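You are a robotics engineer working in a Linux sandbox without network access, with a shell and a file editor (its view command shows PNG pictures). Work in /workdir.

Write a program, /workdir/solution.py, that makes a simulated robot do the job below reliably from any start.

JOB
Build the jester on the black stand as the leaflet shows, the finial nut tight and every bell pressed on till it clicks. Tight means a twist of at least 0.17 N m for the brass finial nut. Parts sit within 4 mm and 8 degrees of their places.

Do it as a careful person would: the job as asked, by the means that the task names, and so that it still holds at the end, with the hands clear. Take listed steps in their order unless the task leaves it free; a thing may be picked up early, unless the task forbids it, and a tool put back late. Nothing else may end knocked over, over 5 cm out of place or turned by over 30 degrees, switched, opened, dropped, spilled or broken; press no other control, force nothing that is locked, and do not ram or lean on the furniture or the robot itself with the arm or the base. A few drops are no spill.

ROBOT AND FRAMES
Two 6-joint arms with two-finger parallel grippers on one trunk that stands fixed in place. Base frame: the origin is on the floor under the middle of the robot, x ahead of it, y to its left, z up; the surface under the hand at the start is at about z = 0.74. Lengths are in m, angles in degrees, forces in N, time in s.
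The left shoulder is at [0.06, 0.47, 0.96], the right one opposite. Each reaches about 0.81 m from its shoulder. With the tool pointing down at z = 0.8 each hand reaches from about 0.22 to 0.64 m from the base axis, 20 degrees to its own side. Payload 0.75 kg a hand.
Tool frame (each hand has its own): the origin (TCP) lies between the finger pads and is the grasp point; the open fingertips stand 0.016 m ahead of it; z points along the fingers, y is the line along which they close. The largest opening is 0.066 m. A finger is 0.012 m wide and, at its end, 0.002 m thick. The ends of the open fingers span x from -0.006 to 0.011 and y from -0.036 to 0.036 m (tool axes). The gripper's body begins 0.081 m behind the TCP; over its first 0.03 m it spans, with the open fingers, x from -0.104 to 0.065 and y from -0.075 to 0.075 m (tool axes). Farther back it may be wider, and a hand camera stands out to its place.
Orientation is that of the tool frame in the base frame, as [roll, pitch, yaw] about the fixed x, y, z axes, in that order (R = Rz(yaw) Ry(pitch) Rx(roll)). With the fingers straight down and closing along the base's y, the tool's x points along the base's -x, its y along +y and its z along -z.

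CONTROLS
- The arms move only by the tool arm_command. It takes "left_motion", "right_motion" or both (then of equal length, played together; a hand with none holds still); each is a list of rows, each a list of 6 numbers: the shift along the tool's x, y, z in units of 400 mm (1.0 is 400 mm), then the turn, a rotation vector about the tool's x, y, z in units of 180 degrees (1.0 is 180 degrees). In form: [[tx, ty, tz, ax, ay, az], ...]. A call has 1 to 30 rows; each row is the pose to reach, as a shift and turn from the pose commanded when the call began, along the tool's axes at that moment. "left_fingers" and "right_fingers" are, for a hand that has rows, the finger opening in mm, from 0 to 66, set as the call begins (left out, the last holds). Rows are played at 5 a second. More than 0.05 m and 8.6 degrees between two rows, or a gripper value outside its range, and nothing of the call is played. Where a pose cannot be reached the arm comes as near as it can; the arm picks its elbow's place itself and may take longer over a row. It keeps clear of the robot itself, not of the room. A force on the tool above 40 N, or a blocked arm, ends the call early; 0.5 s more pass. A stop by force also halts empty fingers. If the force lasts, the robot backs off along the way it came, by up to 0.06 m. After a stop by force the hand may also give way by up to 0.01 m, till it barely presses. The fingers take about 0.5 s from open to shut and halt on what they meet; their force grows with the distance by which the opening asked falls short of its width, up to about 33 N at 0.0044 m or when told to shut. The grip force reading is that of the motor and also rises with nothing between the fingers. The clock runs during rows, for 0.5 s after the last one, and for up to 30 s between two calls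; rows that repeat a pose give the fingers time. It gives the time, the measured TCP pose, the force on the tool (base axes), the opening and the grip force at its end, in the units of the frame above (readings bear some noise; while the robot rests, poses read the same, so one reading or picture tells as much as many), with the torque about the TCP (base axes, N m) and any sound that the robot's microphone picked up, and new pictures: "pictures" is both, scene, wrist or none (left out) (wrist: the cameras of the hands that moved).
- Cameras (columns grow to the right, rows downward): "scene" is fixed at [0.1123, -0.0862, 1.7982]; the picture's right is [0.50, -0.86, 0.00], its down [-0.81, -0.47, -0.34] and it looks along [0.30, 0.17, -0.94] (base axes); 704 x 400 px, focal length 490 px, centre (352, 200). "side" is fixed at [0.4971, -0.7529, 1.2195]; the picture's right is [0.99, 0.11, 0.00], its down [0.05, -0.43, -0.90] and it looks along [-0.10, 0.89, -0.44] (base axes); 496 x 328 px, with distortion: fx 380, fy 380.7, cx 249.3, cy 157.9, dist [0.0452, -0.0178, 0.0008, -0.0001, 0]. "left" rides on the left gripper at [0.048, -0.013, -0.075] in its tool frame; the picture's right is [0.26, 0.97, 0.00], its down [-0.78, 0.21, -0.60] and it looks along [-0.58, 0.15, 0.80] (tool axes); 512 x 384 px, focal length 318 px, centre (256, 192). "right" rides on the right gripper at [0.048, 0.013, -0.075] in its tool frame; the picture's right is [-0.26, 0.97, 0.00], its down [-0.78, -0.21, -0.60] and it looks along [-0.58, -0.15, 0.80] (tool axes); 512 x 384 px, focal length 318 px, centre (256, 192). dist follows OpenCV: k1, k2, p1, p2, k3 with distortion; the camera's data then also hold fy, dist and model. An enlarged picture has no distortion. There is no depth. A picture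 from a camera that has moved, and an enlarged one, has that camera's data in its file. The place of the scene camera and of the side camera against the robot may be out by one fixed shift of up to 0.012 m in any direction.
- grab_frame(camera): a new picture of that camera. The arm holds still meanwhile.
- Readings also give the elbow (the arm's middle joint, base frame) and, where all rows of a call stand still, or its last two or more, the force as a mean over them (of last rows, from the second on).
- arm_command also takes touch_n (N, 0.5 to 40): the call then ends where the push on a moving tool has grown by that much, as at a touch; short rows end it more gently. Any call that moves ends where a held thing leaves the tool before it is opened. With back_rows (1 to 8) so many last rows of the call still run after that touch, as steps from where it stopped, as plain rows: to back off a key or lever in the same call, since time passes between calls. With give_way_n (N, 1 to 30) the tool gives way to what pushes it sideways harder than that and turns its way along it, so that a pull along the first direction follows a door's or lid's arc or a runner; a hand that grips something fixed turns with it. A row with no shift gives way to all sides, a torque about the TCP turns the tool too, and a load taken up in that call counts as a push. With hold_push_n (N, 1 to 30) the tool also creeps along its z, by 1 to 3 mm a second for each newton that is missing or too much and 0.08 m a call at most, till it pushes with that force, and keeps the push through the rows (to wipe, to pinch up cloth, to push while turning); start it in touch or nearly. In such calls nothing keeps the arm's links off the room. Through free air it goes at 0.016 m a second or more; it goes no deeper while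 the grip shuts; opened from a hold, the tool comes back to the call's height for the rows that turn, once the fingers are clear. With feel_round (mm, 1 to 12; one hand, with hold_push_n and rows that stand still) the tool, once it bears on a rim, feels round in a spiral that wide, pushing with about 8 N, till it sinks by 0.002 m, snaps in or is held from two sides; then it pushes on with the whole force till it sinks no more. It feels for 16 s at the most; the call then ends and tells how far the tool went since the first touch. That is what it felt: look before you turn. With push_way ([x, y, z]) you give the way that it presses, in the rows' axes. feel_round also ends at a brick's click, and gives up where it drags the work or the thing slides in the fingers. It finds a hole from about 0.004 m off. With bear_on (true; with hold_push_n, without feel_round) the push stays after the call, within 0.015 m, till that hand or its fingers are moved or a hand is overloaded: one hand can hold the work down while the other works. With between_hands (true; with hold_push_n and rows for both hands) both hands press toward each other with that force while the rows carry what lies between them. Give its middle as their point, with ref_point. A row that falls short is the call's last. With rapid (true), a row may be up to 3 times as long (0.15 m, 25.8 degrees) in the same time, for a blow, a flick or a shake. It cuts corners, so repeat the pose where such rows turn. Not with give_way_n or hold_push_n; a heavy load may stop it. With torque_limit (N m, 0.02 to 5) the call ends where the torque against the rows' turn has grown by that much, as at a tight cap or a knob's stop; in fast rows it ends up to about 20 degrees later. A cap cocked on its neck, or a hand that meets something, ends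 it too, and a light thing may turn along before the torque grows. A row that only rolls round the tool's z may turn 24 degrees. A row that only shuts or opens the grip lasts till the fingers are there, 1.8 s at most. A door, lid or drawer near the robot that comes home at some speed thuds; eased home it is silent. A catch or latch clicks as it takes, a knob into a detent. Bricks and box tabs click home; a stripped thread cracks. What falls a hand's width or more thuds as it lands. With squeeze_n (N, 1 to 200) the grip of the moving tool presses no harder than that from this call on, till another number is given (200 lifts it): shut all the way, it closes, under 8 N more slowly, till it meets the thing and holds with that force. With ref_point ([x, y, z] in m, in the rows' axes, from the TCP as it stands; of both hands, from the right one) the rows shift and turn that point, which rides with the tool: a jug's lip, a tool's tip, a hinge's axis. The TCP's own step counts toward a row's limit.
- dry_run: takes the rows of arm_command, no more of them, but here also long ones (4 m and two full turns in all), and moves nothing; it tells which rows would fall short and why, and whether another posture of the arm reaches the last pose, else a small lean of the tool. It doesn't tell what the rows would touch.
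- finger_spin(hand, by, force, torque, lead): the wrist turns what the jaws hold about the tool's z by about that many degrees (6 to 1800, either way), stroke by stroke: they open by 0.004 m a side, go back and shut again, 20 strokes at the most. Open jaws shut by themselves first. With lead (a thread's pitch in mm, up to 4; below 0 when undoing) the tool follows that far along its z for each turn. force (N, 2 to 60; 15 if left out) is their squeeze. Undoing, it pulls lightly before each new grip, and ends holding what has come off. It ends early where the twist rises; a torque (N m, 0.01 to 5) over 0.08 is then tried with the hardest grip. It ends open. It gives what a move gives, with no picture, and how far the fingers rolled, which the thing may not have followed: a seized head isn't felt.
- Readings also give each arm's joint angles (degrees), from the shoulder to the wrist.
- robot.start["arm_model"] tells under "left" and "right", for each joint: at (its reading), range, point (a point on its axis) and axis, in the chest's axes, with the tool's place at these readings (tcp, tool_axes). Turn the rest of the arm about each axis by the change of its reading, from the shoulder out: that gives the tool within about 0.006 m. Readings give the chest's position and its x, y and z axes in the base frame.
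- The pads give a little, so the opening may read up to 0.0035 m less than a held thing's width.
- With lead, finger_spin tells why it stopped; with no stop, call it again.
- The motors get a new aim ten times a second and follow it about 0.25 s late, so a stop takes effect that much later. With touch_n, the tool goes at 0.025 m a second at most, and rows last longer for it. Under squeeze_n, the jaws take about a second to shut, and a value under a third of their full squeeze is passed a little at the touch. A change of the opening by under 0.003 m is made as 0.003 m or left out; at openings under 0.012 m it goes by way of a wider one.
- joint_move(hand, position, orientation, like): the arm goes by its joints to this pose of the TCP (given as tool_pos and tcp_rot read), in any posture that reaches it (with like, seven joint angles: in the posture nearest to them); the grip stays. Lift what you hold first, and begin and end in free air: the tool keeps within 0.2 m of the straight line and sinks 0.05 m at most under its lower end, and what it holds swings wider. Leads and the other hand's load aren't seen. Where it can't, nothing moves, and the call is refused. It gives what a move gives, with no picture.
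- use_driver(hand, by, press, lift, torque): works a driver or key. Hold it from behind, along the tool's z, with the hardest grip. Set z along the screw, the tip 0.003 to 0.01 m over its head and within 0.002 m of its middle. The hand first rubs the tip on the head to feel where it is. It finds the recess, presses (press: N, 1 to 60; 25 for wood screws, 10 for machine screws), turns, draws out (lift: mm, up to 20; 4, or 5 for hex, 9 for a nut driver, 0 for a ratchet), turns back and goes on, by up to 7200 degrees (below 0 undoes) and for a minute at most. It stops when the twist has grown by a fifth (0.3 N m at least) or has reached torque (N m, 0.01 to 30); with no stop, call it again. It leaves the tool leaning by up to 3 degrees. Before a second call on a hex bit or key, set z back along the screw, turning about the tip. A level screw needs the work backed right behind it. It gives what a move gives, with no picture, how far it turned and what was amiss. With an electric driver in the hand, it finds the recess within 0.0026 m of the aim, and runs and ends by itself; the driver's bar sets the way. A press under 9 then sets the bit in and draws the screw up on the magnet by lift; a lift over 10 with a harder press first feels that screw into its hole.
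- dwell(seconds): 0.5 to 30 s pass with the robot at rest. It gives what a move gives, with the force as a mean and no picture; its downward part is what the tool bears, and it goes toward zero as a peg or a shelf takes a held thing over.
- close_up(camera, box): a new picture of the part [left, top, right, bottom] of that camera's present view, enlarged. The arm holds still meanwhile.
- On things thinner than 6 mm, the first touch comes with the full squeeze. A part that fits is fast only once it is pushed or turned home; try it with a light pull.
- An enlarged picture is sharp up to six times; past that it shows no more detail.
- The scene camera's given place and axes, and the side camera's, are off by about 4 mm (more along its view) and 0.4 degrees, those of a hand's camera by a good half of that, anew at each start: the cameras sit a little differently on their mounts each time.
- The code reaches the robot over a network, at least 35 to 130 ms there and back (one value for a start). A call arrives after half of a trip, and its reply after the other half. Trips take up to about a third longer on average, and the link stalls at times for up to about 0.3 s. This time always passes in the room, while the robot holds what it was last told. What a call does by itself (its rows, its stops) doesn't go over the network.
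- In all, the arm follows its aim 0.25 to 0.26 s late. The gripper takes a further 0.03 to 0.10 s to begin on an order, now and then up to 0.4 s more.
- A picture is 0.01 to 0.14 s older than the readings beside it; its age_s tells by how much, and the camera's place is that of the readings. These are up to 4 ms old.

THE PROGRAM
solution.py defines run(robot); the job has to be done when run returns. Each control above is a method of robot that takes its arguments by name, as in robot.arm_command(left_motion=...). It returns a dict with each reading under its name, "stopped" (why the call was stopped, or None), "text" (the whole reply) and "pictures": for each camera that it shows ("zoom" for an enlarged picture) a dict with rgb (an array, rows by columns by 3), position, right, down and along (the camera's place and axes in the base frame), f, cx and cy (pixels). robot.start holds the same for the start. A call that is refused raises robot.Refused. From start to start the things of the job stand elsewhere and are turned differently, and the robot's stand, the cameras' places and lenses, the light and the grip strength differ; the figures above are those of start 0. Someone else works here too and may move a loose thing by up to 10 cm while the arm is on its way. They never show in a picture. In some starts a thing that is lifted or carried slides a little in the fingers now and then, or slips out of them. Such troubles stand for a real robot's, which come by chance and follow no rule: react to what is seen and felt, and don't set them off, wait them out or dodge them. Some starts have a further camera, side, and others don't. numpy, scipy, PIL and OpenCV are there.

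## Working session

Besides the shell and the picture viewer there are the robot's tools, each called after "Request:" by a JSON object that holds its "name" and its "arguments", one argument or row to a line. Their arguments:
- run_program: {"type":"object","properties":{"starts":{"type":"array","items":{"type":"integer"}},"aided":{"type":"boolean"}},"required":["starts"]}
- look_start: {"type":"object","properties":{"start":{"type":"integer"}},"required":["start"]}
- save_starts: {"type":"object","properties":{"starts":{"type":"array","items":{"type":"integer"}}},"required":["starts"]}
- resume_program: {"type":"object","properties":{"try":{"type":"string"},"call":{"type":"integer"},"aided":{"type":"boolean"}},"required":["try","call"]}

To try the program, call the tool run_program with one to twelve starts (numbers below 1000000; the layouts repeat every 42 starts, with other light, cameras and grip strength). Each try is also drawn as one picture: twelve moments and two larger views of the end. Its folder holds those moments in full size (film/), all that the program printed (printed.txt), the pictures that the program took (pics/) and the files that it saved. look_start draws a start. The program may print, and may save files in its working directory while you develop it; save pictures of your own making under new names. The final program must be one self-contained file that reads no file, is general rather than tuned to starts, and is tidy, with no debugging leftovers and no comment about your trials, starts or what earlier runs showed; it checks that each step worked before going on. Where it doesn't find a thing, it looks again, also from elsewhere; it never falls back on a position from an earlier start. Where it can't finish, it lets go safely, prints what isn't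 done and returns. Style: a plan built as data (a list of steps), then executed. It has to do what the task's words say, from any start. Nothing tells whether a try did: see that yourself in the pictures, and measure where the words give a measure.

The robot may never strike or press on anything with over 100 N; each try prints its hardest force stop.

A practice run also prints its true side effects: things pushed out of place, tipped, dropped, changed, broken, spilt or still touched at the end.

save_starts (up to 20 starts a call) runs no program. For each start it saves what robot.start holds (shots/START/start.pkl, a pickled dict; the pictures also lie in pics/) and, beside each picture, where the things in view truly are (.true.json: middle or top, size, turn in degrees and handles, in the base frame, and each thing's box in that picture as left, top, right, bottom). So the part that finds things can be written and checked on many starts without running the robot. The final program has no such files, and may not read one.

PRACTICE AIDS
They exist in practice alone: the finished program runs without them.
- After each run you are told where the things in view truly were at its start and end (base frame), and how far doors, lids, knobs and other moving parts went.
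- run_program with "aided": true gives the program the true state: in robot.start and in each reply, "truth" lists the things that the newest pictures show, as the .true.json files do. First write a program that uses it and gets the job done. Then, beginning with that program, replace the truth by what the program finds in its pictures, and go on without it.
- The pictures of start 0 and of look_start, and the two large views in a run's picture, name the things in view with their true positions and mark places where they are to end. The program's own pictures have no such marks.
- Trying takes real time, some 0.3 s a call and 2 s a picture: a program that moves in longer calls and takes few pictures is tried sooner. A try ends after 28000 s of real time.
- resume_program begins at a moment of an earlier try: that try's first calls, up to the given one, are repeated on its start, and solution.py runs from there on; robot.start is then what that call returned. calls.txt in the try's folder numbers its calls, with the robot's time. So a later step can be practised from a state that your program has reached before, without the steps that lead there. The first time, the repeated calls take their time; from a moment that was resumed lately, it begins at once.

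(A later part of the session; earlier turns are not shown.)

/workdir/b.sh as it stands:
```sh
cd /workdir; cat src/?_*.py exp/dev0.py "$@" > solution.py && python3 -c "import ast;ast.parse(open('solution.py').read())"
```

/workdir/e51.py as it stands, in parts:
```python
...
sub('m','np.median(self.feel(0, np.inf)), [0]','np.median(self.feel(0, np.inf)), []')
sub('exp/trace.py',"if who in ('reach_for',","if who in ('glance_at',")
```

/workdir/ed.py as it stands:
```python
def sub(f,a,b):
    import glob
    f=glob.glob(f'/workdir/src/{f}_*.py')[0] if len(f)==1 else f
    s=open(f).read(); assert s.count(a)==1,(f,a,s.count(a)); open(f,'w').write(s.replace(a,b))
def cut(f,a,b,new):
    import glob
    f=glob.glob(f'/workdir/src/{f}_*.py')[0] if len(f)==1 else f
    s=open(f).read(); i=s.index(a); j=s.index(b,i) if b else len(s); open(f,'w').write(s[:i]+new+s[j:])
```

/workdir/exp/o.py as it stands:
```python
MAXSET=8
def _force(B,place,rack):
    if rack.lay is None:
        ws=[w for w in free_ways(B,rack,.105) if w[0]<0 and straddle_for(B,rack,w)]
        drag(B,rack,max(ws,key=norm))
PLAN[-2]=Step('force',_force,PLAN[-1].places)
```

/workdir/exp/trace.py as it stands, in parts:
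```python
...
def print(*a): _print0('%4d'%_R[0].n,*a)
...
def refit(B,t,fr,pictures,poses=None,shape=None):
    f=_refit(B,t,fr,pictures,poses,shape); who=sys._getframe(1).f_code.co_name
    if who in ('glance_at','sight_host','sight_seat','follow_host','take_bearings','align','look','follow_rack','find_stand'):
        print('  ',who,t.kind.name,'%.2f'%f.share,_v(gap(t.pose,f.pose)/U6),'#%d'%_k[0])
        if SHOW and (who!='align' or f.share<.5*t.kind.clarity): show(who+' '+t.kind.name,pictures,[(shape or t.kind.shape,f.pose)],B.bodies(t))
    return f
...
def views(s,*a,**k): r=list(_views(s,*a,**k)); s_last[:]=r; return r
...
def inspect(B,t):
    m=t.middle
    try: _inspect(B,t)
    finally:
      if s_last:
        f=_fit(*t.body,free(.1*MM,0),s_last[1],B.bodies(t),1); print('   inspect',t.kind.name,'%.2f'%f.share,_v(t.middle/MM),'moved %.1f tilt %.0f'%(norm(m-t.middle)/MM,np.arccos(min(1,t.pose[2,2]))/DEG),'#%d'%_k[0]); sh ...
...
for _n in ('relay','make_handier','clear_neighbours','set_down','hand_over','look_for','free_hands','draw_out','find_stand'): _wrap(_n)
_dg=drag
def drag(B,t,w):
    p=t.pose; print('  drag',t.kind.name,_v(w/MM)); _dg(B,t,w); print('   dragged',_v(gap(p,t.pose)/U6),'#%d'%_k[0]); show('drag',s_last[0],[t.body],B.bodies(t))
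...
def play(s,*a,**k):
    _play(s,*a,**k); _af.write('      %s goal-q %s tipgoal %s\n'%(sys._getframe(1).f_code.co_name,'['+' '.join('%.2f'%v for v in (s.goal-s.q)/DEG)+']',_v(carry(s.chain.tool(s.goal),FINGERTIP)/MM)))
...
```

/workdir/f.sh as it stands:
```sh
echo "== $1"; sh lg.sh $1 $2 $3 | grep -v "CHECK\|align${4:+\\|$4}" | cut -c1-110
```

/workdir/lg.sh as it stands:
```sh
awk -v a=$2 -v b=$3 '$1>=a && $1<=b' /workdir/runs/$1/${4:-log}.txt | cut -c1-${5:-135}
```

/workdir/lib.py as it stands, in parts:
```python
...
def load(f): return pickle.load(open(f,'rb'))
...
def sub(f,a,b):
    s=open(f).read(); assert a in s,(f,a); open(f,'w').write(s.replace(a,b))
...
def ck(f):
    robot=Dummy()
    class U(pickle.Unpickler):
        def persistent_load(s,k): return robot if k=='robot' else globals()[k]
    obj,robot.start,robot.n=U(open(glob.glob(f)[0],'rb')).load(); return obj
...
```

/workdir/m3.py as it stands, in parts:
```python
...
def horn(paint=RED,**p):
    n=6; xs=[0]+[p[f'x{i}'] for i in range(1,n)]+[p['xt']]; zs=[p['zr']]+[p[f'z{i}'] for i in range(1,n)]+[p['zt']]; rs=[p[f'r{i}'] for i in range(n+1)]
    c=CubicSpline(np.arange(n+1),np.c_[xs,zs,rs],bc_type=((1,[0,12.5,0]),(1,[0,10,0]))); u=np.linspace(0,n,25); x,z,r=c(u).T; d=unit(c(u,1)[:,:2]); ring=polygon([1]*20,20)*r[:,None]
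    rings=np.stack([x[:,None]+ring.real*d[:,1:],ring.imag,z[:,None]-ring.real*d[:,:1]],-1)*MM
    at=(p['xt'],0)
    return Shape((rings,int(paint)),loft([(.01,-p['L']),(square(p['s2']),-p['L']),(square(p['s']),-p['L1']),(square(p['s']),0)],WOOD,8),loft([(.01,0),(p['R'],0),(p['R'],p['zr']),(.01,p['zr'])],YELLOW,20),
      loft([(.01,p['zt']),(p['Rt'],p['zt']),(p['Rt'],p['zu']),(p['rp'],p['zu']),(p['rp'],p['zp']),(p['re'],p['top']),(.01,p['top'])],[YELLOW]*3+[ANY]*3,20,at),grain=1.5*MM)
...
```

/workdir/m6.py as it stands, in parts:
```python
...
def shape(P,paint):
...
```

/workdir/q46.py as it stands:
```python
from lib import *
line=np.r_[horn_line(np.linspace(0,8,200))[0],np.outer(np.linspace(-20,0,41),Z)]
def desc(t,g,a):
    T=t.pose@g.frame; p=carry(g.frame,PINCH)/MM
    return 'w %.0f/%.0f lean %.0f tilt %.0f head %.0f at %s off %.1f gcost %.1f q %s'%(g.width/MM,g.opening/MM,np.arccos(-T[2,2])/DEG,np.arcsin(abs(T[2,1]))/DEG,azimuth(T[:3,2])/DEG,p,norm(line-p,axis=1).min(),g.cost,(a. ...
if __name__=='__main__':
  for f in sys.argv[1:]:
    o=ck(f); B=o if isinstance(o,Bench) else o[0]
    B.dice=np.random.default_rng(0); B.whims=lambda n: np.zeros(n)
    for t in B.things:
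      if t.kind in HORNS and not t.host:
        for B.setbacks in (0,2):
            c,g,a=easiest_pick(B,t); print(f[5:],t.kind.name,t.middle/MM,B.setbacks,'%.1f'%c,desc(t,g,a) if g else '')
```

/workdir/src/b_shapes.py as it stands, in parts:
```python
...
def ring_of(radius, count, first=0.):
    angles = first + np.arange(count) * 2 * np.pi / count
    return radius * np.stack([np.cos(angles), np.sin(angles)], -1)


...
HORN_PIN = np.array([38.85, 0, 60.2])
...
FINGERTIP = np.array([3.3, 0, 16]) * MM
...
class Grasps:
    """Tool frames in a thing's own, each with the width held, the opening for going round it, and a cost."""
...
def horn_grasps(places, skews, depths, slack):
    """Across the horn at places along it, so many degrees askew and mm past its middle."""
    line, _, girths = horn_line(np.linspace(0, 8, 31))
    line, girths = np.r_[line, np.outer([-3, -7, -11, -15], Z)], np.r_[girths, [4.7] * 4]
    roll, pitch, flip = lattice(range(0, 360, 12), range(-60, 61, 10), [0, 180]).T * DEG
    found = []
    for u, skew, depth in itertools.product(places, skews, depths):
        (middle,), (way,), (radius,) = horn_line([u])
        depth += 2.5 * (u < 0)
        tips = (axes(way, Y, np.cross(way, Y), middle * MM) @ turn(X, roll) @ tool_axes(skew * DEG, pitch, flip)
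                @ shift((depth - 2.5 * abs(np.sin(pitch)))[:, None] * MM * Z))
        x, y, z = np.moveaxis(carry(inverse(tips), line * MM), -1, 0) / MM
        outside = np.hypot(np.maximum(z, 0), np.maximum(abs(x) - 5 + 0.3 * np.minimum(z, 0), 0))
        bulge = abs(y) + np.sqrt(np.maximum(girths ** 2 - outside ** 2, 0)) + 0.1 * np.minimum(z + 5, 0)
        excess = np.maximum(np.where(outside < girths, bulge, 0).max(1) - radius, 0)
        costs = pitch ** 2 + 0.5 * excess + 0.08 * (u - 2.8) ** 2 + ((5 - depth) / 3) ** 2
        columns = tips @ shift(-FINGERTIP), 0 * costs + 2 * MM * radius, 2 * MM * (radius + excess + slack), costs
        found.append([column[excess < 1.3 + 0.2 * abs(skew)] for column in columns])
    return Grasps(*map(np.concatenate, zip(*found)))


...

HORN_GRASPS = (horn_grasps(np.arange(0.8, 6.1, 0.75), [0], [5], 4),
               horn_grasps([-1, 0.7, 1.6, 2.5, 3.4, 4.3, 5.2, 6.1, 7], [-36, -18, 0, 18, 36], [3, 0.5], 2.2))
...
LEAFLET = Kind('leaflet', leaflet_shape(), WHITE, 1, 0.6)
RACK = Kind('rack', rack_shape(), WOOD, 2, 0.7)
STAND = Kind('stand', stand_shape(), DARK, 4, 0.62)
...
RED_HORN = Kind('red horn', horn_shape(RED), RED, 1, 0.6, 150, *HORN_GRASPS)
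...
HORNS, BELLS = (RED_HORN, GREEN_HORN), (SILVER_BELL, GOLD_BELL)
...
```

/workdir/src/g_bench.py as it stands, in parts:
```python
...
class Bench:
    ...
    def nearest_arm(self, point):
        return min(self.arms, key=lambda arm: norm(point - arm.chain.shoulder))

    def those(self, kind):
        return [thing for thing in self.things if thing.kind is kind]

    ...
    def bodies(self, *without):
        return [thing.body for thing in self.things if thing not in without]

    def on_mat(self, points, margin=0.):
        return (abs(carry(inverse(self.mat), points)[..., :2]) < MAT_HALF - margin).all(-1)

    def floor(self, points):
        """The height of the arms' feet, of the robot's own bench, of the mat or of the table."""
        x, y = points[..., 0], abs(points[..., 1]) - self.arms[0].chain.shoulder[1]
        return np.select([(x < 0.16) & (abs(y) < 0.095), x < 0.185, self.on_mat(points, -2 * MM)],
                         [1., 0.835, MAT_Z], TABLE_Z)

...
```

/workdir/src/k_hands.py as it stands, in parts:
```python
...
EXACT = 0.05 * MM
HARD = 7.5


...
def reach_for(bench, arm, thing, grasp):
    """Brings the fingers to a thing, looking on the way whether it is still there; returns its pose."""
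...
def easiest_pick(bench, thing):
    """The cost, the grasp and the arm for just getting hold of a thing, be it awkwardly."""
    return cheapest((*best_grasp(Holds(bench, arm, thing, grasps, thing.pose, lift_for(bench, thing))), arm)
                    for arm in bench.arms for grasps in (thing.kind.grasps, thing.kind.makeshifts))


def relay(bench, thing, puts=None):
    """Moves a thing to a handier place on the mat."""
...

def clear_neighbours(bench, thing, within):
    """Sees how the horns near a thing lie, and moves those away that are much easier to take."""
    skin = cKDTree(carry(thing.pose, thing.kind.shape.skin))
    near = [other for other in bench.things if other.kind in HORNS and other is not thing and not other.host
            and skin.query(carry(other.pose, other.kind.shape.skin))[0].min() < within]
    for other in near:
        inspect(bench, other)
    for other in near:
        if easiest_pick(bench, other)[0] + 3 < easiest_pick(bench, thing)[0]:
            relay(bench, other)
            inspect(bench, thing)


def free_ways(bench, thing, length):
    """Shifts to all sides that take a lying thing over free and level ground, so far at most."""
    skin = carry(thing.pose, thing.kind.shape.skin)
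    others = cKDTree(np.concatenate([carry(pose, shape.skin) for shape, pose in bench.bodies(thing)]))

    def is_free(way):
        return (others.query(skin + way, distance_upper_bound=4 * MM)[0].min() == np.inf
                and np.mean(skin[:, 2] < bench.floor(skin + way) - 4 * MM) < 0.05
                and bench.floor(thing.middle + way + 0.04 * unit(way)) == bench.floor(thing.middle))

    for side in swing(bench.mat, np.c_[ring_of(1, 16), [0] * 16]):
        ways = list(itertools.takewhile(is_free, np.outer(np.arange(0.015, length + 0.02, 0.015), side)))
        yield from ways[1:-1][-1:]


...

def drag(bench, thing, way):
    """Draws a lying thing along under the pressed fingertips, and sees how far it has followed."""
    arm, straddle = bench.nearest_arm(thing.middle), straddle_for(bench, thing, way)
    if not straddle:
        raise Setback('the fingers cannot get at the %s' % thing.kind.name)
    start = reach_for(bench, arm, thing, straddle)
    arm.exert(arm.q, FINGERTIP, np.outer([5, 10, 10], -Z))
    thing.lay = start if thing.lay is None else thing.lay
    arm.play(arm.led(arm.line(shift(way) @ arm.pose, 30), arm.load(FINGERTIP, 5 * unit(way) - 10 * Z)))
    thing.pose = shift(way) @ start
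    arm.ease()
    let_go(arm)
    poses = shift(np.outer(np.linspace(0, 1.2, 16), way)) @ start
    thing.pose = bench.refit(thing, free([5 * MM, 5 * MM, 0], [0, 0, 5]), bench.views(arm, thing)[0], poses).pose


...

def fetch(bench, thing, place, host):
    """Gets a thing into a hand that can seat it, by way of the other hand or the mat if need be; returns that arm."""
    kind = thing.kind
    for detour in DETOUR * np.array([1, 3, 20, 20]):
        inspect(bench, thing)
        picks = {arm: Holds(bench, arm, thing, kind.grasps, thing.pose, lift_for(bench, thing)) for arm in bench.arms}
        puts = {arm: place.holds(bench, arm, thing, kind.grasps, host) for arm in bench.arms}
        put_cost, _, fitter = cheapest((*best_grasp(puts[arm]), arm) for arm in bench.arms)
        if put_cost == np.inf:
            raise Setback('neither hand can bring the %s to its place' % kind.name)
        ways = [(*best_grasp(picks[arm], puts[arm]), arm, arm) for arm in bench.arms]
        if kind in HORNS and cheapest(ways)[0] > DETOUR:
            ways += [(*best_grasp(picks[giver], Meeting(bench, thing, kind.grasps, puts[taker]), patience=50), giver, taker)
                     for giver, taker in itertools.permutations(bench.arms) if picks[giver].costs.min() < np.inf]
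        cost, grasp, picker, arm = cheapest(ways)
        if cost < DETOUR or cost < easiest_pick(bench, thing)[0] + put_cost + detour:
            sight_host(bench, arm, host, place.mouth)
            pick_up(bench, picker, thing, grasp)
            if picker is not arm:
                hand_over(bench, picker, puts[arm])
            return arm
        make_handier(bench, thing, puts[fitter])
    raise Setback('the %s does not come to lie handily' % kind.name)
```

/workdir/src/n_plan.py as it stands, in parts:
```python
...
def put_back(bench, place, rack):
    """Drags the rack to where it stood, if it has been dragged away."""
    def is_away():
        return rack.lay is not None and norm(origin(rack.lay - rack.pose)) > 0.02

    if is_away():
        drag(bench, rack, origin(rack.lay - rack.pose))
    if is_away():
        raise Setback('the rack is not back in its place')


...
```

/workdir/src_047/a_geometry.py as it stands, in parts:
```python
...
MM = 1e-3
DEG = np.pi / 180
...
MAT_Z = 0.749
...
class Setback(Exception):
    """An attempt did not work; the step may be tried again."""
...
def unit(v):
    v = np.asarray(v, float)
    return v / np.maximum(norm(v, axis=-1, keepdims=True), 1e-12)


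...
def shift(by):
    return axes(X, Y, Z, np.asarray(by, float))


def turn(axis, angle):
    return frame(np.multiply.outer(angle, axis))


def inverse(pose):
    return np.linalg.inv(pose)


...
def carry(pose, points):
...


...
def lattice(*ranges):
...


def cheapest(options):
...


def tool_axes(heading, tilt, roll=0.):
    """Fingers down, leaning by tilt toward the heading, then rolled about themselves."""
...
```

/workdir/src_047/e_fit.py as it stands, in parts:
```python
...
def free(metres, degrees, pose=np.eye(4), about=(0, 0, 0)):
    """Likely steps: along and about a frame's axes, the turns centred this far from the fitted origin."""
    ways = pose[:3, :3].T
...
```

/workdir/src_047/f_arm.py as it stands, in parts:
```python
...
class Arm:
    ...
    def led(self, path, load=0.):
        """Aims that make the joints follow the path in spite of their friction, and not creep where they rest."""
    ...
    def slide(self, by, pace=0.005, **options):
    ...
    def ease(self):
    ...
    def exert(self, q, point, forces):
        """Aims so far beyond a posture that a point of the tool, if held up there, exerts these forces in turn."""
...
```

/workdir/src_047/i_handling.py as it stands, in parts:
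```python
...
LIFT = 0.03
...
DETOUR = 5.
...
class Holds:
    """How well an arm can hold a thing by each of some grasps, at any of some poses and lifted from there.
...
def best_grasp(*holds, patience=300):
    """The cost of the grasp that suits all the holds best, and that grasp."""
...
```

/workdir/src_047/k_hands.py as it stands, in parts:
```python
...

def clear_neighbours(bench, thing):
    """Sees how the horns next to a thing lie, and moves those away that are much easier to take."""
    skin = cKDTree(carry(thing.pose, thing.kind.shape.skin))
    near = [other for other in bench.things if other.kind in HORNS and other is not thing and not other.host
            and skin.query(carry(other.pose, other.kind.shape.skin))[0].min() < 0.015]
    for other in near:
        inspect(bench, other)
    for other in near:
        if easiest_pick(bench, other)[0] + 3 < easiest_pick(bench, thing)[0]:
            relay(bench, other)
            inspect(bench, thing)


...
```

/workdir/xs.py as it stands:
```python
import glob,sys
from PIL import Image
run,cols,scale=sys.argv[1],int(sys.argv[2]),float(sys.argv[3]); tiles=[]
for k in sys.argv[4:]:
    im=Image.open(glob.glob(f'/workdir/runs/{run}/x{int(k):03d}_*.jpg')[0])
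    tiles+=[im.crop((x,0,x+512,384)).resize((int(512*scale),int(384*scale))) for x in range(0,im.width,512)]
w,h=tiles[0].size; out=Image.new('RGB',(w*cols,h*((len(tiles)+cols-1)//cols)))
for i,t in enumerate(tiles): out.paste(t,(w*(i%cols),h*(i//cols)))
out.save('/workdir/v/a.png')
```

View /workdir/v/a.png

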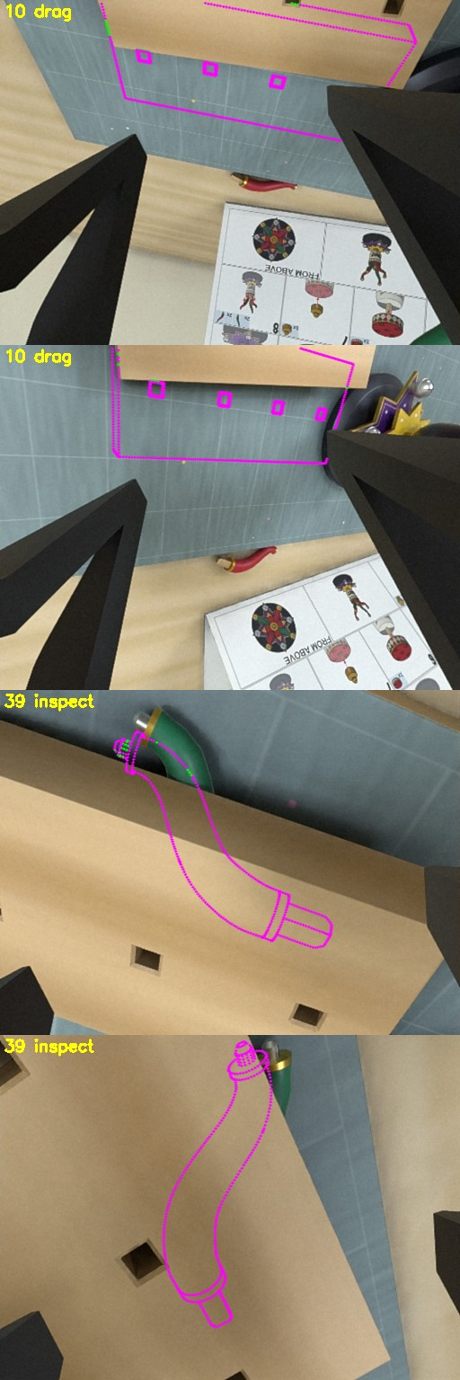

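```bash
cd /workdir && grep "^14[23][0-9] r\|^14[56][0-9] r" runs/049_start170/arms.txt | cut -c1-130; sh f.sh 049_start170 1413 1475 | cut -c1-150; python3 xs.py 049_start170 2 0.9 12 13 15
```

```text
1420 r q [34.55 45.90 69.60 -14.95 48.56 47.11] tip [580.1 -174.6 793.2] F [-10.5 -6.4 0.8] w 54.0
1421 r q [34.57 45.74 70.00 -15.14 48.57 47.68] tip [578.7 -175.8 792.6] F [-9.8 -6.2 1.8] w 54.0
1422 r q [34.62 45.60 70.21 -15.46 48.18 47.66] tip [579.4 -175.5 793.5] F [-6.8 -4.1 2.0] w 54.0
1424 r q [34.21 48.47 68.48 -15.41 46.97 47.47] tip [585.7 -175.2 775.0] F [-8.2 -4.5 3.3] w 54.0
1425 r q [34.25 48.65 68.79 -15.53 46.62 48.15] tip [584.6 -175.5 771.8] F [8.6 5.9 13.6] w 54.0
1426 r q [42.56 46.79 72.36 -18.19 47.76 58.34] tip [527.7 -122.7 771.7] F [6.7 0.9 3.7] w 53.6
1427 r q [42.61 46.72 72.44 -18.04 47.77 58.39] tip [526.9 -122.1 771.9] F [0.7 1.2 2.4] w 53.9
1428 r q [42.48 46.74 72.37 -17.99 47.94 58.60] tip [527.5 -123.4 771.9] F [-1.6 -1.4 3.5] w 61.0
1429 r q [43.57 41.28 75.40 -16.89 51.32 58.57] tip [509.7 -124.5 805.9] F [9.6 9.1 -7.4] w 61.3
1430 r q [53.05 32.70 72.03 -19.79 72.36 41.06] tip [437.4 -104.9 899.8] F [0.3 -0.7 -8.0] w 61.3
1431 r q [53.10 32.31 72.00 -19.85 72.25 41.20] tip [437.8 -103.9 903.6] F [0.7 0.3 -0.1] w 66.0
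1432 r q [53.09 32.32 71.98 -19.85 72.25 41.18] tip [437.9 -103.9 903.6] F [0.9 3.0 1.0] w 66.0
1435 r q [18.84 39.91 59.98 30.01 85.09 -7.28] tip [528.0 -206.1 913.2] F [-11.6 -4.1 -0.9] w 66.0
1436 r q [18.83 39.90 60.01 30.01 85.05 -7.43] tip [528.1 -206.2 913.2] F [-6.2 -2.0 -0.4] w 66.0
1439 r q [35.43 49.15 64.78 -3.46 26.45 99.66] tip [627.8 -83.0 823.2] F [-1.5 -2.0 2.7] w 66.0
1452 r q [28.65 59.57 59.02 39.55 15.71 -42.39] tip [680.0 -100.3 775.1] F [-10.5 -5.8 4.6] w 14.2
1453 r q [28.81 62.26 54.75 36.18 17.09 -39.03] tip [685.8 -94.6 768.5] F [-11.7 -5.5 4.0] w 14.2
1454 r q [28.89 62.25 54.39 35.09 17.29 -37.87] tip [686.4 -93.8 770.2] F [-11.9 -5.7 3.9] w 14.2
1455 r q [28.69 62.20 54.48 36.50 17.43 -39.17] tip [686.8 -94.6 770.6] F [-12.3 -4.7 3.9] w 14.2
1456 r q [28.85 62.17 54.67 36.16 16.98 -38.58] tip [686.5 -93.9 770.3] F [-11.5 -5.1 5.3] w 14.2
1457 r q [28.89 62.11 54.42 34.83 17.37 -37.67] tip [686.5 -93.9 771.4] F [-12.4 -6.1 4.4] w 14.2
1459 r q [29.24 67.90 45.31 28.83 20.10 -31.18] tip [697.5 -84.0 756.8] F [-15.1 -7.7 4.5] w 14.2
1460 r q [29.20 68.66 44.96 28.20 20.97 -30.18] tip [694.4 -85.5 747.4] F [-0.4 -1.2 7.9] w 13.8
1461 r q [11.82 54.50 74.89 75.15 24.42 -89.00] tip [688.6 -257.5 750.2] F [13.7 11.5 1.5] w 14.6
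1462 r q [11.70 54.41 75.04 75.53 24.35 -89.32] tip [689.1 -258.9 750.7] F [-2.7 -0.4 -0.8] w 14.2
1463 r q [11.62 54.46 74.97 75.73 24.13 -89.50] tip [690.2 -260.1 750.7] F [-0.7 0.1 0.0] w 24.1
1464 r q [9.55 46.36 85.30 79.93 24.93 -95.53] tip [666.6 -283.7 779.9] F [10.6 2.5 -4.9] w 24.1
1465 r q [21.94 45.18 62.06 -0.15 52.71 51.27] tip [642.0 -243.6 836.7] F [-2.1 -1.0 -4.5] w 24.1
1466 r q [21.92 45.19 62.06 0.25 52.73 51.18] tip [641.6 -242.7 836.6] F [3.7 1.4 -1.4] w 65.5
1467 r q [21.94 45.17 62.09 0.25 52.72 51.20] tip [641.5 -242.6 836.6] F [0.2 0.7 -0.7] w 65.5
== 049_start170
1413    follow_rack rack 0.61 [-0.0 0.1 0.0 0.0 0.0 -0.0] #6
1413    inspect red horn 0.64 [688.2 -62.8 747.4] moved 0.4 tilt 90 #7
1413   drag rack [-52.6 53.5 0.0]
1418    glance_at rack 0.49 [0.2 0.2 -0.0 -0.1 -0.4 0.1] #8
1423    glance_at rack 0.45 [0.1 0.1 -0.3 -0.1 -0.5 -0.0] #9
1425     push [-0.0 -0.0 -5.0] [-1.1 -0.3 -3.2] F [8.6 5.9 13.6]
1438    dragged [-72.2 66.0 -0.0 -0.1 -0.4 0.0] #10
1446    inspect red horn 0.64 [688.5 -62.9 747.4] moved 0.3 tilt 90 #11
1446   make_handier
1446   clear_neighbours
1446   clear_neighbours
1446   drag red horn [-1.6 -180.0 0.0]
1451    glance_at red horn 0.51 [-0.8 -0.3 0.1 -0.1 0.2 -0.0] #12
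1458    glance_at red horn 0.51 [-0.5 -0.1 -0.0 -0.1 0.4 -0.1] #13
1460     push [-0.0 -0.0 -5.0] [-3.0 -1.5 -9.3] F [-0.4 -1.2 7.9]
1473    dragged [13.2 3.6 0.1 -0.1 0.2 -12.6] #14
```

View /workdir/v/a.png

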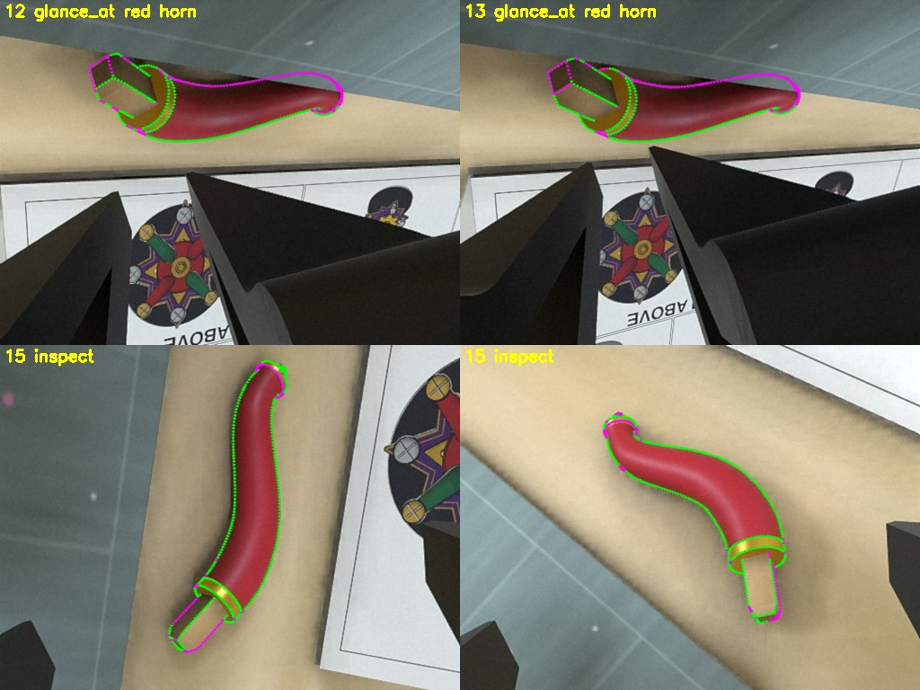

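```bash
cd /workdir && cp src_047/b_shapes.py src/b_shapes.py && python3 - <<'E'
from ed import *
sub('b','''HORN_GRASPS = (horn''','''def socket_holds():
    """The lower corners of the fingertips in the two middle sockets of the rack."""
    heading, lean, flip = lattice([0, 180], range(20, 46, 5), [0, 180]).T * DEG
    corners = FINGERTIP + np.outer(np.cos(flip), 4.5 * MM * X)
    openings = np.full(len(lean), 54 * MM)
    return Grasps(shift(24 * MM * Z) @ tool_axes(heading, lean, flip) @ shift(-corners), openings, openings, lean)


HORN_GRASPS = (horn''')
sub('b',"WOOD, 2, 0.7)","WOOD, 2, 0.7, 0, socket_holds())")
cut('k','def free_ways','def fetch(','''def free_ways(bench, rack):
    """Shifts to all sides that take the rack over the free mat."""
    skin = carry(rack.pose, RACK.shape.skin)
    others = cKDTree(np.concatenate([carry(pose, shape.skin) for shape, pose in bench.bodies(rack)]))

    def is_free(way):
        distances = others.query(skin + way, distance_upper_bound=5 * MM)[0]
        return distances.min() == np.inf and bench.on_mat(rack.middle + way, 0.04)

    for side in np.c_[ring_of(0.015, 16), [0] * 16]:
        yield from list(itertools.takewhile(is_free, np.outer(range(1, 9), side)))[1:-1][-1:]


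def socket_hold(bench, rack, way):
    """How the nearer hand can keep its fingertips in the rack all along a way; None if it cannot."""
    arm, poses = bench.nearest_arm(rack.middle), shift(np.outer([0, 0.5, 1], way)) @ rack.pose
    return best_grasp(*[Holds(bench, arm, rack, RACK.grasps, pose, LIFT) for pose in poses])[1]


def slide_rack(bench, rack, way):
    """Slides the empty rack along by its sockets, and sees how far it has followed."""
    arm, hold = bench.nearest_arm(rack.middle), socket_hold(bench, rack, way)
    if not hold:
        raise Setback('the fingers cannot get at the rack')
    start = reach_for(bench, arm, rack, hold)
    rack.lay = start if rack.lay is None else rack.lay
    arm.exert(arm.q, FINGERTIP, np.outer([5, 10, 10], -Z))
    arm.play(arm.led(arm.line(shift(way) @ arm.pose, 24), arm.load(FINGERTIP, 5 * unit(way) - 10 * Z)))
    rack.pose = shift(way) @ start
    arm.ease()
    arm.slide(LIFT * Z, 3 * MM)
    poses = shift(np.outer(np.linspace(0, 1.2, 13), way)) @ start
    rack.pose = bench.refit(rack, free([5 * MM, 5 * MM, 0], [0, 0, 5]), bench.views(arm, rack)[0], poses).pose


def clear_rack(bench, horn):
    """Slides the rack aside if that makes a horn much easier to take."""
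    for rack in bench.those(RACK):
        pose, options = rack.pose, [(easiest_pick(bench, horn)[0] - 2, None)]
        for way in list(free_ways(bench, rack)):
            if socket_hold(bench, rack, way):
                rack.pose = shift(way) @ pose
                options.append((easiest_pick(bench, horn)[0] + 10 * norm(way), way))
                rack.pose = pose
        if cheapest(options)[1] is not None:
            slide_rack(bench, rack, cheapest(options)[1])
            inspect(bench, horn)


def make_handier(bench, thing, puts):
    """Moves an awkwardly lying thing, and before that what is in the way of taking it."""
    clear_neighbours(bench, thing, 0.015)
    if thing.kind in HORNS and easiest_pick(bench, thing)[0] > 1.5 * DETOUR:
        clear_neighbours(bench, thing, 0.07)
        clear_rack(bench, thing)
    relay(bench, thing, puts)


''')
sub('k','HARD = 7.5\n','')
sub('n','"""Drags the rack to where it stood, if it has been dragged away."""','"""Slides the rack to where it stood, if it has been slid away."""')
sub('n','        drag(bench','        slide_rack(bench')
sub('exp/trace.py','_dg=drag\ndef drag(','_dg=slide_rack\ndef slide_rack(')
sub('exp/o.py','free_ways(B,rack,.105) if w[0]<0 and straddle_for','free_ways(B,rack) if w[0]<0 and socket_hold')
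sub('exp/o.py','drag(','slide_rack(')
sub('exp/o.py','MAXSET=8','MAXSET=6')
E
cat > q52.py <<'E'
from q46 import *
import lib
def drag(B,t,w):
    g=socket_hold(B,t,w); print('  DRAG',t.kind.name,w/MM,desc(t,g,B.nearest_arm(t.middle))); t.pose=shift(w)@t.pose
lib.slide_rack=drag; lib.inspect=lambda *a:0
for f in sys.argv[1:]:
    B=ck(f); B.dice=np.random.default_rng(0); B.setbacks=0
    hs=[t for t in B.things if t.kind in HORNS and not t.host]
    cs={t:easiest_pick(B,t)[0] for t in hs}
    for t in hs:
        print(f,t.kind.name,t.middle/MM,'flat %.2f'%t.pose[2,1],cs[t])
        if cs[t]<5: B.things.remove(t)
    for t in hs:
        if cs[t]<5: continue
        t0=time.time(); clear_rack(B,t); c,g,a=easiest_pick(B,t); print(t.kind.name,c,g and desc(t,g,a),time.time()-t0)
        B.things.remove(t)
E
(python3 q52.py runs/047_start170/ck_1362.pkl > o1.txt 2>&1 & python3 q52.py  runs/047_start64/ck_0770.pkl > o2.txt 2>&1; wait); cat o1.txt o2.txt; sh b.sh exp/trace.py exp/o.py
```

```text
runs/047_start170/ck_1362.pkl green horn [ 707.85 -183.42  750.9 ] flat -1.00 3.6523741661537565
runs/047_start170/ck_1362.pkl red horn [688.07 -63.14 747.61] flat 1.00 inf
  DRAG rack [-75.   0.   0.] w 54/54 lean 20 tilt 0 head -0 at [-2.86  0.   29.3 ] off 9.9 gcost 0.3 q [ 34.  49.  68. -15.  47.  47.]
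red horn 22.070665357214747 w 8/19 lean 48 tilt 20 head 42 at [  0.6    2.18 -13.22] off 2.3 gcost 4.2 q [ 28.  65.  53.  36.  18. -12.] 5.619766712188721
runs/047_start64/ck_0770.pkl red horn [ 691.07 -138.99  747.88] flat 0.01 2.3481849100895733
runs/047_start64/ck_0770.pkl green horn [ 662.03 -219.28  756.04] flat 1.00 4.1388081420219756
runs/047_start64/ck_0770.pkl red horn [645.35 -66.72 756.2 ] flat 1.00 7.843913052585818
runs/047_start64/ck_0770.pkl green horn [637.26  30.59 756.04] flat 1.00 inf
  DRAG rack [-30.   0.   0.] w 54/54 lean 25 tilt 0 head 2 at [-2.39  0.   29.53] off 9.6 gcost 0.4 q [ 39.  52.  63. -22.  47.  47.]
red horn 3.7586209897108716 w 8/14 lean 36 tilt 22 head 28 at [  0.6    1.85 -12.12] off 2.0 gcost 2.2 q [ 34.  62.  51.  -8.  32. -31.] 14.589755058288574
  DRAG rack [ -0. -90.   0.] w 54/54 lean 20 tilt 0 head 2 at [-2.86  0.   29.3 ] off 9.9 gcost 0.3 q [ 40.  49.  67. -18.  49.  46.]
green horn 5.313930111346462 w 8/14 lean 46 tilt 39 head 39 at [ -1.3    1.45 -12.12] off 2.0 gcost 2.2 q [ 44.  68.  43. -11.  24.  71.] 15.586033344268799
```

Request:
{"name": "resume_program", "arguments": {
  "try": "047_start170",
  "call": 1362
}}

```text
start 170: the program ran to its end; ended at 2939 s after 184 calls; force stops 0; side effects: none; picture: runs/050_start170/film.png
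truly, at the start (base frame, m): black jester stand middle [0.52, 0.079, 0.827], turned -45.0 degrees; purple ruff middle [0.555, 0.302, 0.757], turned 171.0 degrees; yellow frill middle [0.484, 0.481, 0.755], turned -55.0 degrees; masked jester head middle [0.422, 0.353, 0.777], turned -178.0 degrees; harlequin crown middle [0.431, 0.215, 0.76], turned -70.0 degrees; red horn middle [0.668, -0.056, 0.754], turned 141.0 degrees; green horn middle [0.694, -0.179, 0.751], turned 82.0 degrees; red horn middle [0.66, -0.105, 0.756], turned 42.0 degrees; green horn middle [0.565, -0.415, 0.747], turned -121.0 degrees; brass finial nut middle [0.337, 0.491, 0.757], turned 28.0 degrees; silver bell middle [0.361, 0.051, 0.76], turned 48.0 degrees; gold bell middle [0.462, -0.298, 0.759], turned 2.0 degrees; silver bell middle [0.405, -0.1, 0.76], turned 52.0 degrees; gold bell middle [0.404, -0.282, 0.759], turned 112.0 degrees; silver bell middle [0.47, -0.054, 0.76], turned 141.0 degrees; gold bell middle [0.365, -0.254, 0.759], turned -80.0 degrees
truly, at the end (base frame, m): black jester stand middle [0.514, 0.08, 0.827], turned -49.0 degrees; purple ruff middle [0.514, 0.08, 0.795], turned -138.0 degrees; yellow frill middle [0.514, 0.08, 0.809], turned -140.0 degrees; masked jester head middle [0.514, 0.08, 0.844], turned -141.0 degrees; harlequin crown middle [0.514, 0.08, 0.883], turned -51.0 degrees; red horn middle [0.688, -0.041, 0.747], turned 153.0 degrees; green horn middle [0.399, -0.067, 0.756], turned 178.0 degrees; red horn middle [0.545, 0.106, 0.917], turned 39.0 degrees; green horn middle [0.539, 0.048, 0.917], turned -51.0 degrees; brass finial nut middle [0.514, 0.08, 0.907], turned 178.0 degrees; silver bell middle [0.51, 0.023, 0.802], turned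 12.0 degrees; gold bell middle [0.462, -0.298, 0.759], turned 2.0 degrees; silver bell middle [0.571, 0.077, 0.802], turned 17.0 degrees; gold bell middle [0.404, -0.282, 0.759], turned 112.0 degrees; silver bell middle [0.457, 0.084, 0.802], turned 101.0 degrees; gold bell middle [0.364, -0.254, 0.759], turned -80.0 degrees
```

```bash
cd /workdir; d=$(ls runs | tail -1); sh f.sh $d 1300 2400 | cut -c1-150 | grep  "==\|FIT\|inspect\|take \|relay\|Setback\|drag\|shut\|Done\|Not done\|END\|>>"
```

```text
== 050_start170
1362 FIT red horn t 2610 real 0
1372    inspect red horn 0.63 [688.3 -62.9 747.7] moved 0.3 tilt 90 #1
1380    inspect green horn 0.59 [706.3 -185.2 750.9] moved 2.3 tilt 87 #2
1380   relay
1380   take right green horn cost 1.1 w 17/22 lean 33 tilt 21 [2.0 -1.9 18.2]
1393    shut w 16.8 [0.8 0.0 -0.2]
1413    inspect red horn 0.64 [688.2 -62.9 747.5] moved 0.2 tilt 90 #7
1413   drag rack [-60.0 0.0 0.0]
1438    dragged [-63.6 -1.7 -0.2 -0.1 -0.4 -0.8] #10
1446    inspect red horn 0.63 [688.3 -62.8 747.5] moved 0.2 tilt 90 #11
1446   relay
1446   take right red horn cost 4.2 w 8/19 lean 48 tilt 20 [0.6 2.2 -13.2]
1459 Setback: the fingers missed the red horn
1465 FIT red horn t 2804 real 122
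1482    inspect red horn 0.67 [702.2 -45.2 747.5] moved 22.4 tilt 90 #14
1482   relay
1482 Setback: neither hand can get hold of the red horn
1486 FIT red horn t 2841 real 144
1495    inspect red horn 0.65 [702.1 -45.3 747.4] moved 0.2 tilt 90 #15
1495   relay
1495 Setback: neither hand can get hold of the red horn
1499 FIT red horn t 2862 real 158
1507    inspect red horn 0.69 [702.0 -45.2 747.5] moved 0.2 tilt 90 #16
1507   relay
1507 Setback: neither hand can get hold of the red horn
1511 FIT red horn t 2879 real 170
1519    inspect red horn 0.60 [702.3 -45.0 747.2] moved 0.5 tilt 90 #17
1519   relay
1519 Setback: neither hand can get hold of the red horn
1523 FIT red horn t 2899 real 185
1533    inspect red horn 0.64 [702.2 -45.1 747.5] moved 0.3 tilt 90 #18
1533   relay
1533 Setback: neither hand can get hold of the red horn
1537 FIT red horn t 2923 real 203
1546    inspect red horn 0.67 [702.5 -45.0 747.1] moved 0.5 tilt 90 #19
1546   relay
1546 Setback: neither hand can get hold of the red horn
1546 END real 214 cpu 42
```

```bash
cd /workdir && python3 - <<'E'
from ed import *
sub('b','column[excess < 1.3 + 0.2 * abs(skew)]','column[excess < 1.3 + (0.2 if u > 0 else 0.025) * abs(skew)]')
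cut('k','def slide_rack','def fetch(','''def sweep(arm, way, push):
    """Moves the fingertips along a level way, bearing down so hard, and lifts them."""
    arm.exert(arm.q, FINGERTIP, np.outer([0.5, 1, 1], -push * Z))
    arm.play(arm.led(arm.line(shift(way) @ arm.pose, 24), arm.load(FINGERTIP, push * (unit(way) / 2 - Z))))
    arm.ease()
    arm.slide(LIFT * Z, 3 * MM)


def slide_rack(bench, rack, way):
    """Slides the empty rack along by its sockets, and sees how far it has followed."""
    arm, hold = bench.nearest_arm(rack.middle), socket_hold(bench, rack, way)
    if not hold:
        raise Setback('the fingers cannot get at the rack')
    start = reach_for(bench, arm, rack, hold)
    rack.lay = start if rack.lay is None else rack.lay
    sweep(arm, way, 10)
    rack.pose, poses = shift(way) @ start, shift(np.outer(np.linspace(0, 1.2, 13), way)) @ start
    rack.pose = bench.refit(rack, free([5 * MM, 5 * MM, 0], [0, 0, 5]), bench.views(arm, rack)[0], poses).pose


def best_nudge(bench, horn):
    """The least cost of taking a horn, and if its tenon had better be pushed aside first, the hold and way for that."""
    arm, pose, options = bench.nearest_arm(horn.middle), horn.pose, [(easiest_pick(bench, horn)[0], None, None)]
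    tools = tool_axes(*lattice(range(0, 360, 10), range(0, 56, 5), [0, 180]).T * DEG) @ shift(-FINGERTIP)
    for side in np.outer([1, -1], unit(np.cross(pose[:3, 2], Z))):
        start = carry(pose, -0.011 * Z) - 0.015 * side
        start[2] = bench.floor(start) + 6 * MM
        holds = Grasps(inverse(pose) @ shift(start) @ tools, *np.zeros((3, len(tools))))
        hold = best_grasp(Holds(bench, arm, horn, holds, pose, LIFT))[1]
        if hold:
            horn.pose = shift(0.008 * side) @ pose
            options.append((easiest_pick(bench, horn)[0] + DETOUR, hold, 0.016 * side))
            horn.pose = pose
    return cheapest(options)


def clear_rack(bench, horn):
    """Slides the rack aside if that makes a horn much easier to take."""
    for rack in bench.those(RACK):
        pose, options = rack.pose, [(best_nudge(bench, horn)[0], None)]
        for way in list(free_ways(bench, rack)):
            if socket_hold(bench, rack, way):
                rack.pose = shift(way) @ pose
                options.append((best_nudge(bench, horn)[0] + 2 + 10 * norm(way), way))
                rack.pose = pose
        if cheapest(options)[1] is not None:
            slide_rack(bench, rack, cheapest(options)[1])


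def make_handier(bench, thing, puts):
    """Moves an awkwardly lying thing, and before that what is in the way of taking it."""
    clear_neighbours(bench, thing)
    if thing.kind in HORNS and easiest_pick(bench, thing)[0] > 1.5 * DETOUR + bench.setbacks:
        clear_rack(bench, thing)
        _, hold, way = best_nudge(bench, thing)
        if hold:
            arm = bench.nearest_arm(thing.middle)
            reach_for(bench, arm, thing, hold)
            return sweep(arm, way, 3)
    relay(bench, thing, puts)


''')
sub('k','''def clear_neighbours(bench, thing, within):
    """Sees how the horns near a thing lie''','''def clear_neighbours(bench, thing):
    """Sees how the horns next to a thing lie''')
sub('k',"[0].min() < within]","[0].min() < 0.015]")
sub('q52.py',"clear_rack(B,t);","clear_rack(B,t); c,g,w=best_nudge(B,t); print('  NUDGE',c,g and desc(t,g,B.nearest_arm(t.middle)),w);")
E
(python3 q52.py runs/047_start170/ck_1362.pkl runs/046_start128/ck_1386s.pkl > o1.txt 2>&1 & python3 q52.py  runs/047_start64/ck_0770.pkl > o2.txt 2>&1; wait); cat o1.txt o2.txt; sh b.sh exp/trace.py exp/o.py
```

```text
runs/047_start170/ck_1362.pkl green horn [ 707.85 -183.42  750.9 ] flat -1.00 3.6523741661537565
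runs/047_start170/ck_1362.pkl red horn [688.07 -63.14 747.61] flat 1.00 inf
  DRAG rack [-53.03  53.03   0.  ] w 54/54 lean 20 tilt 0 head -0 at [-2.86  0.   29.3 ] off 9.9 gcost 0.3 q [ 34.  49.  68. -15.  47.  47.]
  NUDGE 15.906063890300015 w 0/0 lean 45 tilt 0 head 40 at [-13.87  -1.53 -13.63] off 14.0 gcost 0.0 q [ 28.  68.  45.  22.  24. -25.] [-0.01  0.01 -0.  ]
red horn inf None 14.027079582214355
runs/046_start128/ck_1386s.pkl green horn [ 689.73 -188.66  750.13] flat -1.00 4.0511105465242006
runs/046_start128/ck_1386s.pkl red horn [684.54 -71.67 754.52] flat 0.83 inf
  NUDGE inf None None
red horn inf None 6.260563373565674
runs/047_start64/ck_0770.pkl red horn [ 691.07 -138.99  747.88] flat 0.01 2.3481849100895733
runs/047_start64/ck_0770.pkl green horn [ 662.03 -219.28  756.04] flat 1.00 4.1388081420219756
runs/047_start64/ck_0770.pkl red horn [645.35 -66.72 756.2 ] flat 1.00 7.867566910466907
runs/047_start64/ck_0770.pkl green horn [637.26  30.59 756.04] flat 1.00 inf
  DRAG rack [-30.   0.   0.] w 54/54 lean 25 tilt 0 head 2 at [-2.39  0.   29.53] off 9.6 gcost 0.4 q [ 39.  52.  63. -22.  47.  47.]
  NUDGE 3.7586209897108716 None None
red horn 3.7586209897108716 w 8/14 lean 36 tilt 22 head 28 at [  0.6    1.85 -12.12] off 2.0 gcost 2.2 q [ 34.  62.  51.  -8.  32. -31.] 35.01152777671814
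  DRAG rack [ -0. -90.   0.] w 54/54 lean 20 tilt 0 head 2 at [-2.86  0.   29.3 ] off 9.9 gcost 0.3 q [ 40.  49.  67. -18.  49.  46.]
  NUDGE 5.313930111346462 None None
green horn 5.313930111346462 w 8/14 lean 46 tilt 39 head 39 at [ -1.3    1.45 -12.12] off 2.0 gcost 2.2 q [ 44.  68.  43. -11.  24.  71.] 14.82227087020874
```

```bash
cd /workdir && cat > q55.py <<'E'
from q46 import *
B=ck('runs/047_start170/ck_1362.pkl'); B.dice=np.random.default_rng(0); B.setbacks=0
t=[t for t in B.things if t.kind is RED_HORN and not t.host][0]; R=B.those(RACK)[0]; P=R.pose; pose=t.pose
side=unit(np.cross(pose[:3,2],Z)); print(side)
for w in ([-.075,0,0],[-.053,.053,0]):
  R.pose=shift(w)@P
  for d in (4,6,8,10,12,15):
    tip=carry(pose,HORN_PIN*MM)
    for n,p in (('shift',shift(d*MM*side)@pose),('turn',shift(tip)@turn(Z,d/80)@shift(-tip)@pose)):
        t.pose=p; c,g,a=easiest_pick(B,t); print(w,d,n,'%.1f'%c,g and desc(t,g,a))
E
python3 q55.py
```

```text
[ 0.88 -0.47  0.  ]
[-0.075, 0, 0] 4 shift inf None
[-0.075, 0, 0] 4 turn 11.4 w 17/36 lean 53 tilt 10 head 41 at [1.62 3.59 4.92] off 3.9 gcost 7.4 q [ 29.  68.  48.  41.  15. -30.]
[-0.075, 0, 0] 6 shift inf None
[-0.075, 0, 0] 6 turn 8.3 w 17/32 lean 49 tilt 1 head 36 at [1.87 3.72 5.51] off 4.2 gcost 5.9 q [ 31.  69.  44.  13.  18. -11.]
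[-0.075, 0, 0] 8 shift inf None
[-0.075, 0, 0] 8 turn 8.4 w 17/32 lean 49 tilt 1 head 37 at [1.87 3.72 5.51] off 4.2 gcost 5.9 q [ 30.  70.  43.  17.  19. -15.]
[-0.075, 0, 0] 10 shift inf None
[-0.075, 0, 0] 10 turn inf None
[-0.075, 0, 0] 12 shift 12.1 w 8/14 lean 51 tilt 11 head 53 at [  0.2    1.86 -13.23] off 1.9 gcost 2.7 q [ 24.  69.  46.  53.  28. -78.]
[-0.075, 0, 0] 12 turn 11.8 w 8/14 lean 45 tilt 23 head 45 at [  0.62   1.9  -12.68] off 2.0 gcost 2.4 q [ 27.  70.  41.  28.  28. -67.]
[-0.075, 0, 0] 15 shift 6.1 w 8/14 lean 51 tilt 11 head 53 at [  0.2    1.86 -13.23] off 1.9 gcost 2.7 q [ 24.  69.  45.  52.  28. -77.]
[-0.075, 0, 0] 15 turn 9.2 w 8/14 lean 45 tilt 35 head 28 at [  0.97   1.69 -12.12] off 2.0 gcost 2.2 q [ 32.  69.  42.  -6.  24. -41.]
[-0.053, 0.053, 0] 4 shift inf None
[-0.053, 0.053, 0] 4 turn inf None
[-0.053, 0.053, 0] 6 shift inf None
[-0.053, 0.053, 0] 6 turn 12.6 w 17/37 lean 49 tilt 1 head 36 at [1.07 2.   7.14] off 2.3 gcost 5.4 q [ 31.  70.  43.  13.  19. -10.]
[-0.053, 0.053, 0] 8 shift inf None
[-0.053, 0.053, 0] 8 turn 9.2 w 17/32 lean 49 tilt 1 head 37 at [1.87 3.72 5.51] off 4.2 gcost 5.9 q [ 30.  70.  43.  17.  19. -15.]
[-0.053, 0.053, 0] 10 shift inf None
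[-0.053, 0.053, 0] 10 turn inf None
[-0.053, 0.053, 0] 12 shift 12.1 w 8/14 lean 51 tilt 11 head 53 at [  0.2    1.86 -13.23] off 1.9 gcost 2.7 q [ 24.  69.  46.  53.  28. -78.]
[-0.053, 0.053, 0] 12 turn 11.8 w 8/14 lean 45 tilt 23 head 45 at [  0.62   1.9  -12.68] off 2.0 gcost 2.4 q [ 27.  70.  41.  28.  28. -67.]
[-0.053, 0.053, 0] 15 shift 6.1 w 8/14 lean 51 tilt 11 head 53 at [  0.2    1.86 -13.23] off 1.9 gcost 2.7 q [ 24.  69.  45.  52.  28. -77.]
[-0.053, 0.053, 0] 15 turn inf None
```

```bash
cd /workdir && python3 - <<'E'
from ed import *
cut('k','def best_nudge','def clear_rack','''def best_nudge(bench, horn):
    """The least cost of taking a horn, with the hold and the way if its tenon is first to leave the mat's edge."""
    arm, pose, options = bench.nearest_arm(horn.middle), horn.pose, [(easiest_pick(bench, horn)[0], None, None)]
    tools = tool_axes(*lattice(range(0, 360, 10), range(0, 56, 5), [0, 180]).T * DEG) @ shift(-FINGERTIP)
    tenon = np.r_[carry(pose, -11 * MM * Z)[:2], MAT_Z + 5 * MM]
    for way in np.outer([0.014, -0.014], unit(np.cross(pose[:3, 2], Z))):
        holds = Grasps(inverse(pose) @ shift(tenon - way) @ tools, *np.zeros((3, len(tools))))
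        beside_mat = bench.on_mat(tenon - way) and not bench.on_mat(tenon)
        hold = beside_mat and best_grasp(Holds(bench, arm, horn, holds, pose, LIFT))[1]
        if hold:
            horn.pose = shift(way) @ pose
            options.append((easiest_pick(bench, horn)[0] + DETOUR, hold, 1.4 * way))
            horn.pose = pose
    return cheapest(options)


''')
E
python3 q52.py runs/047_start170/ck_1362.pkl; sh b.sh exp/trace.py exp/o.py
```

```text
runs/047_start170/ck_1362.pkl green horn [ 707.85 -183.42  750.9 ] flat -1.00 3.6523741661537565
runs/047_start170/ck_1362.pkl red horn [688.07 -63.14 747.61] flat 1.00 inf
  DRAG rack [-53.03  53.03   0.  ] w 54/54 lean 20 tilt 0 head -0 at [-2.86  0.   29.3 ] off 9.9 gcost 0.3 q [ 34.  49.  68. -15.  47.  47.]
  NUDGE 11.737413183754215 w 0/0 lean 40 tilt 0 head 30 at [ 14.6    9.25 -13.18] off 17.3 gcost 0.0 q [33. 65. 48. -3. 28.  9.] [ 0.02 -0.01  0.  ]
red horn inf None 8.999266386032104
```

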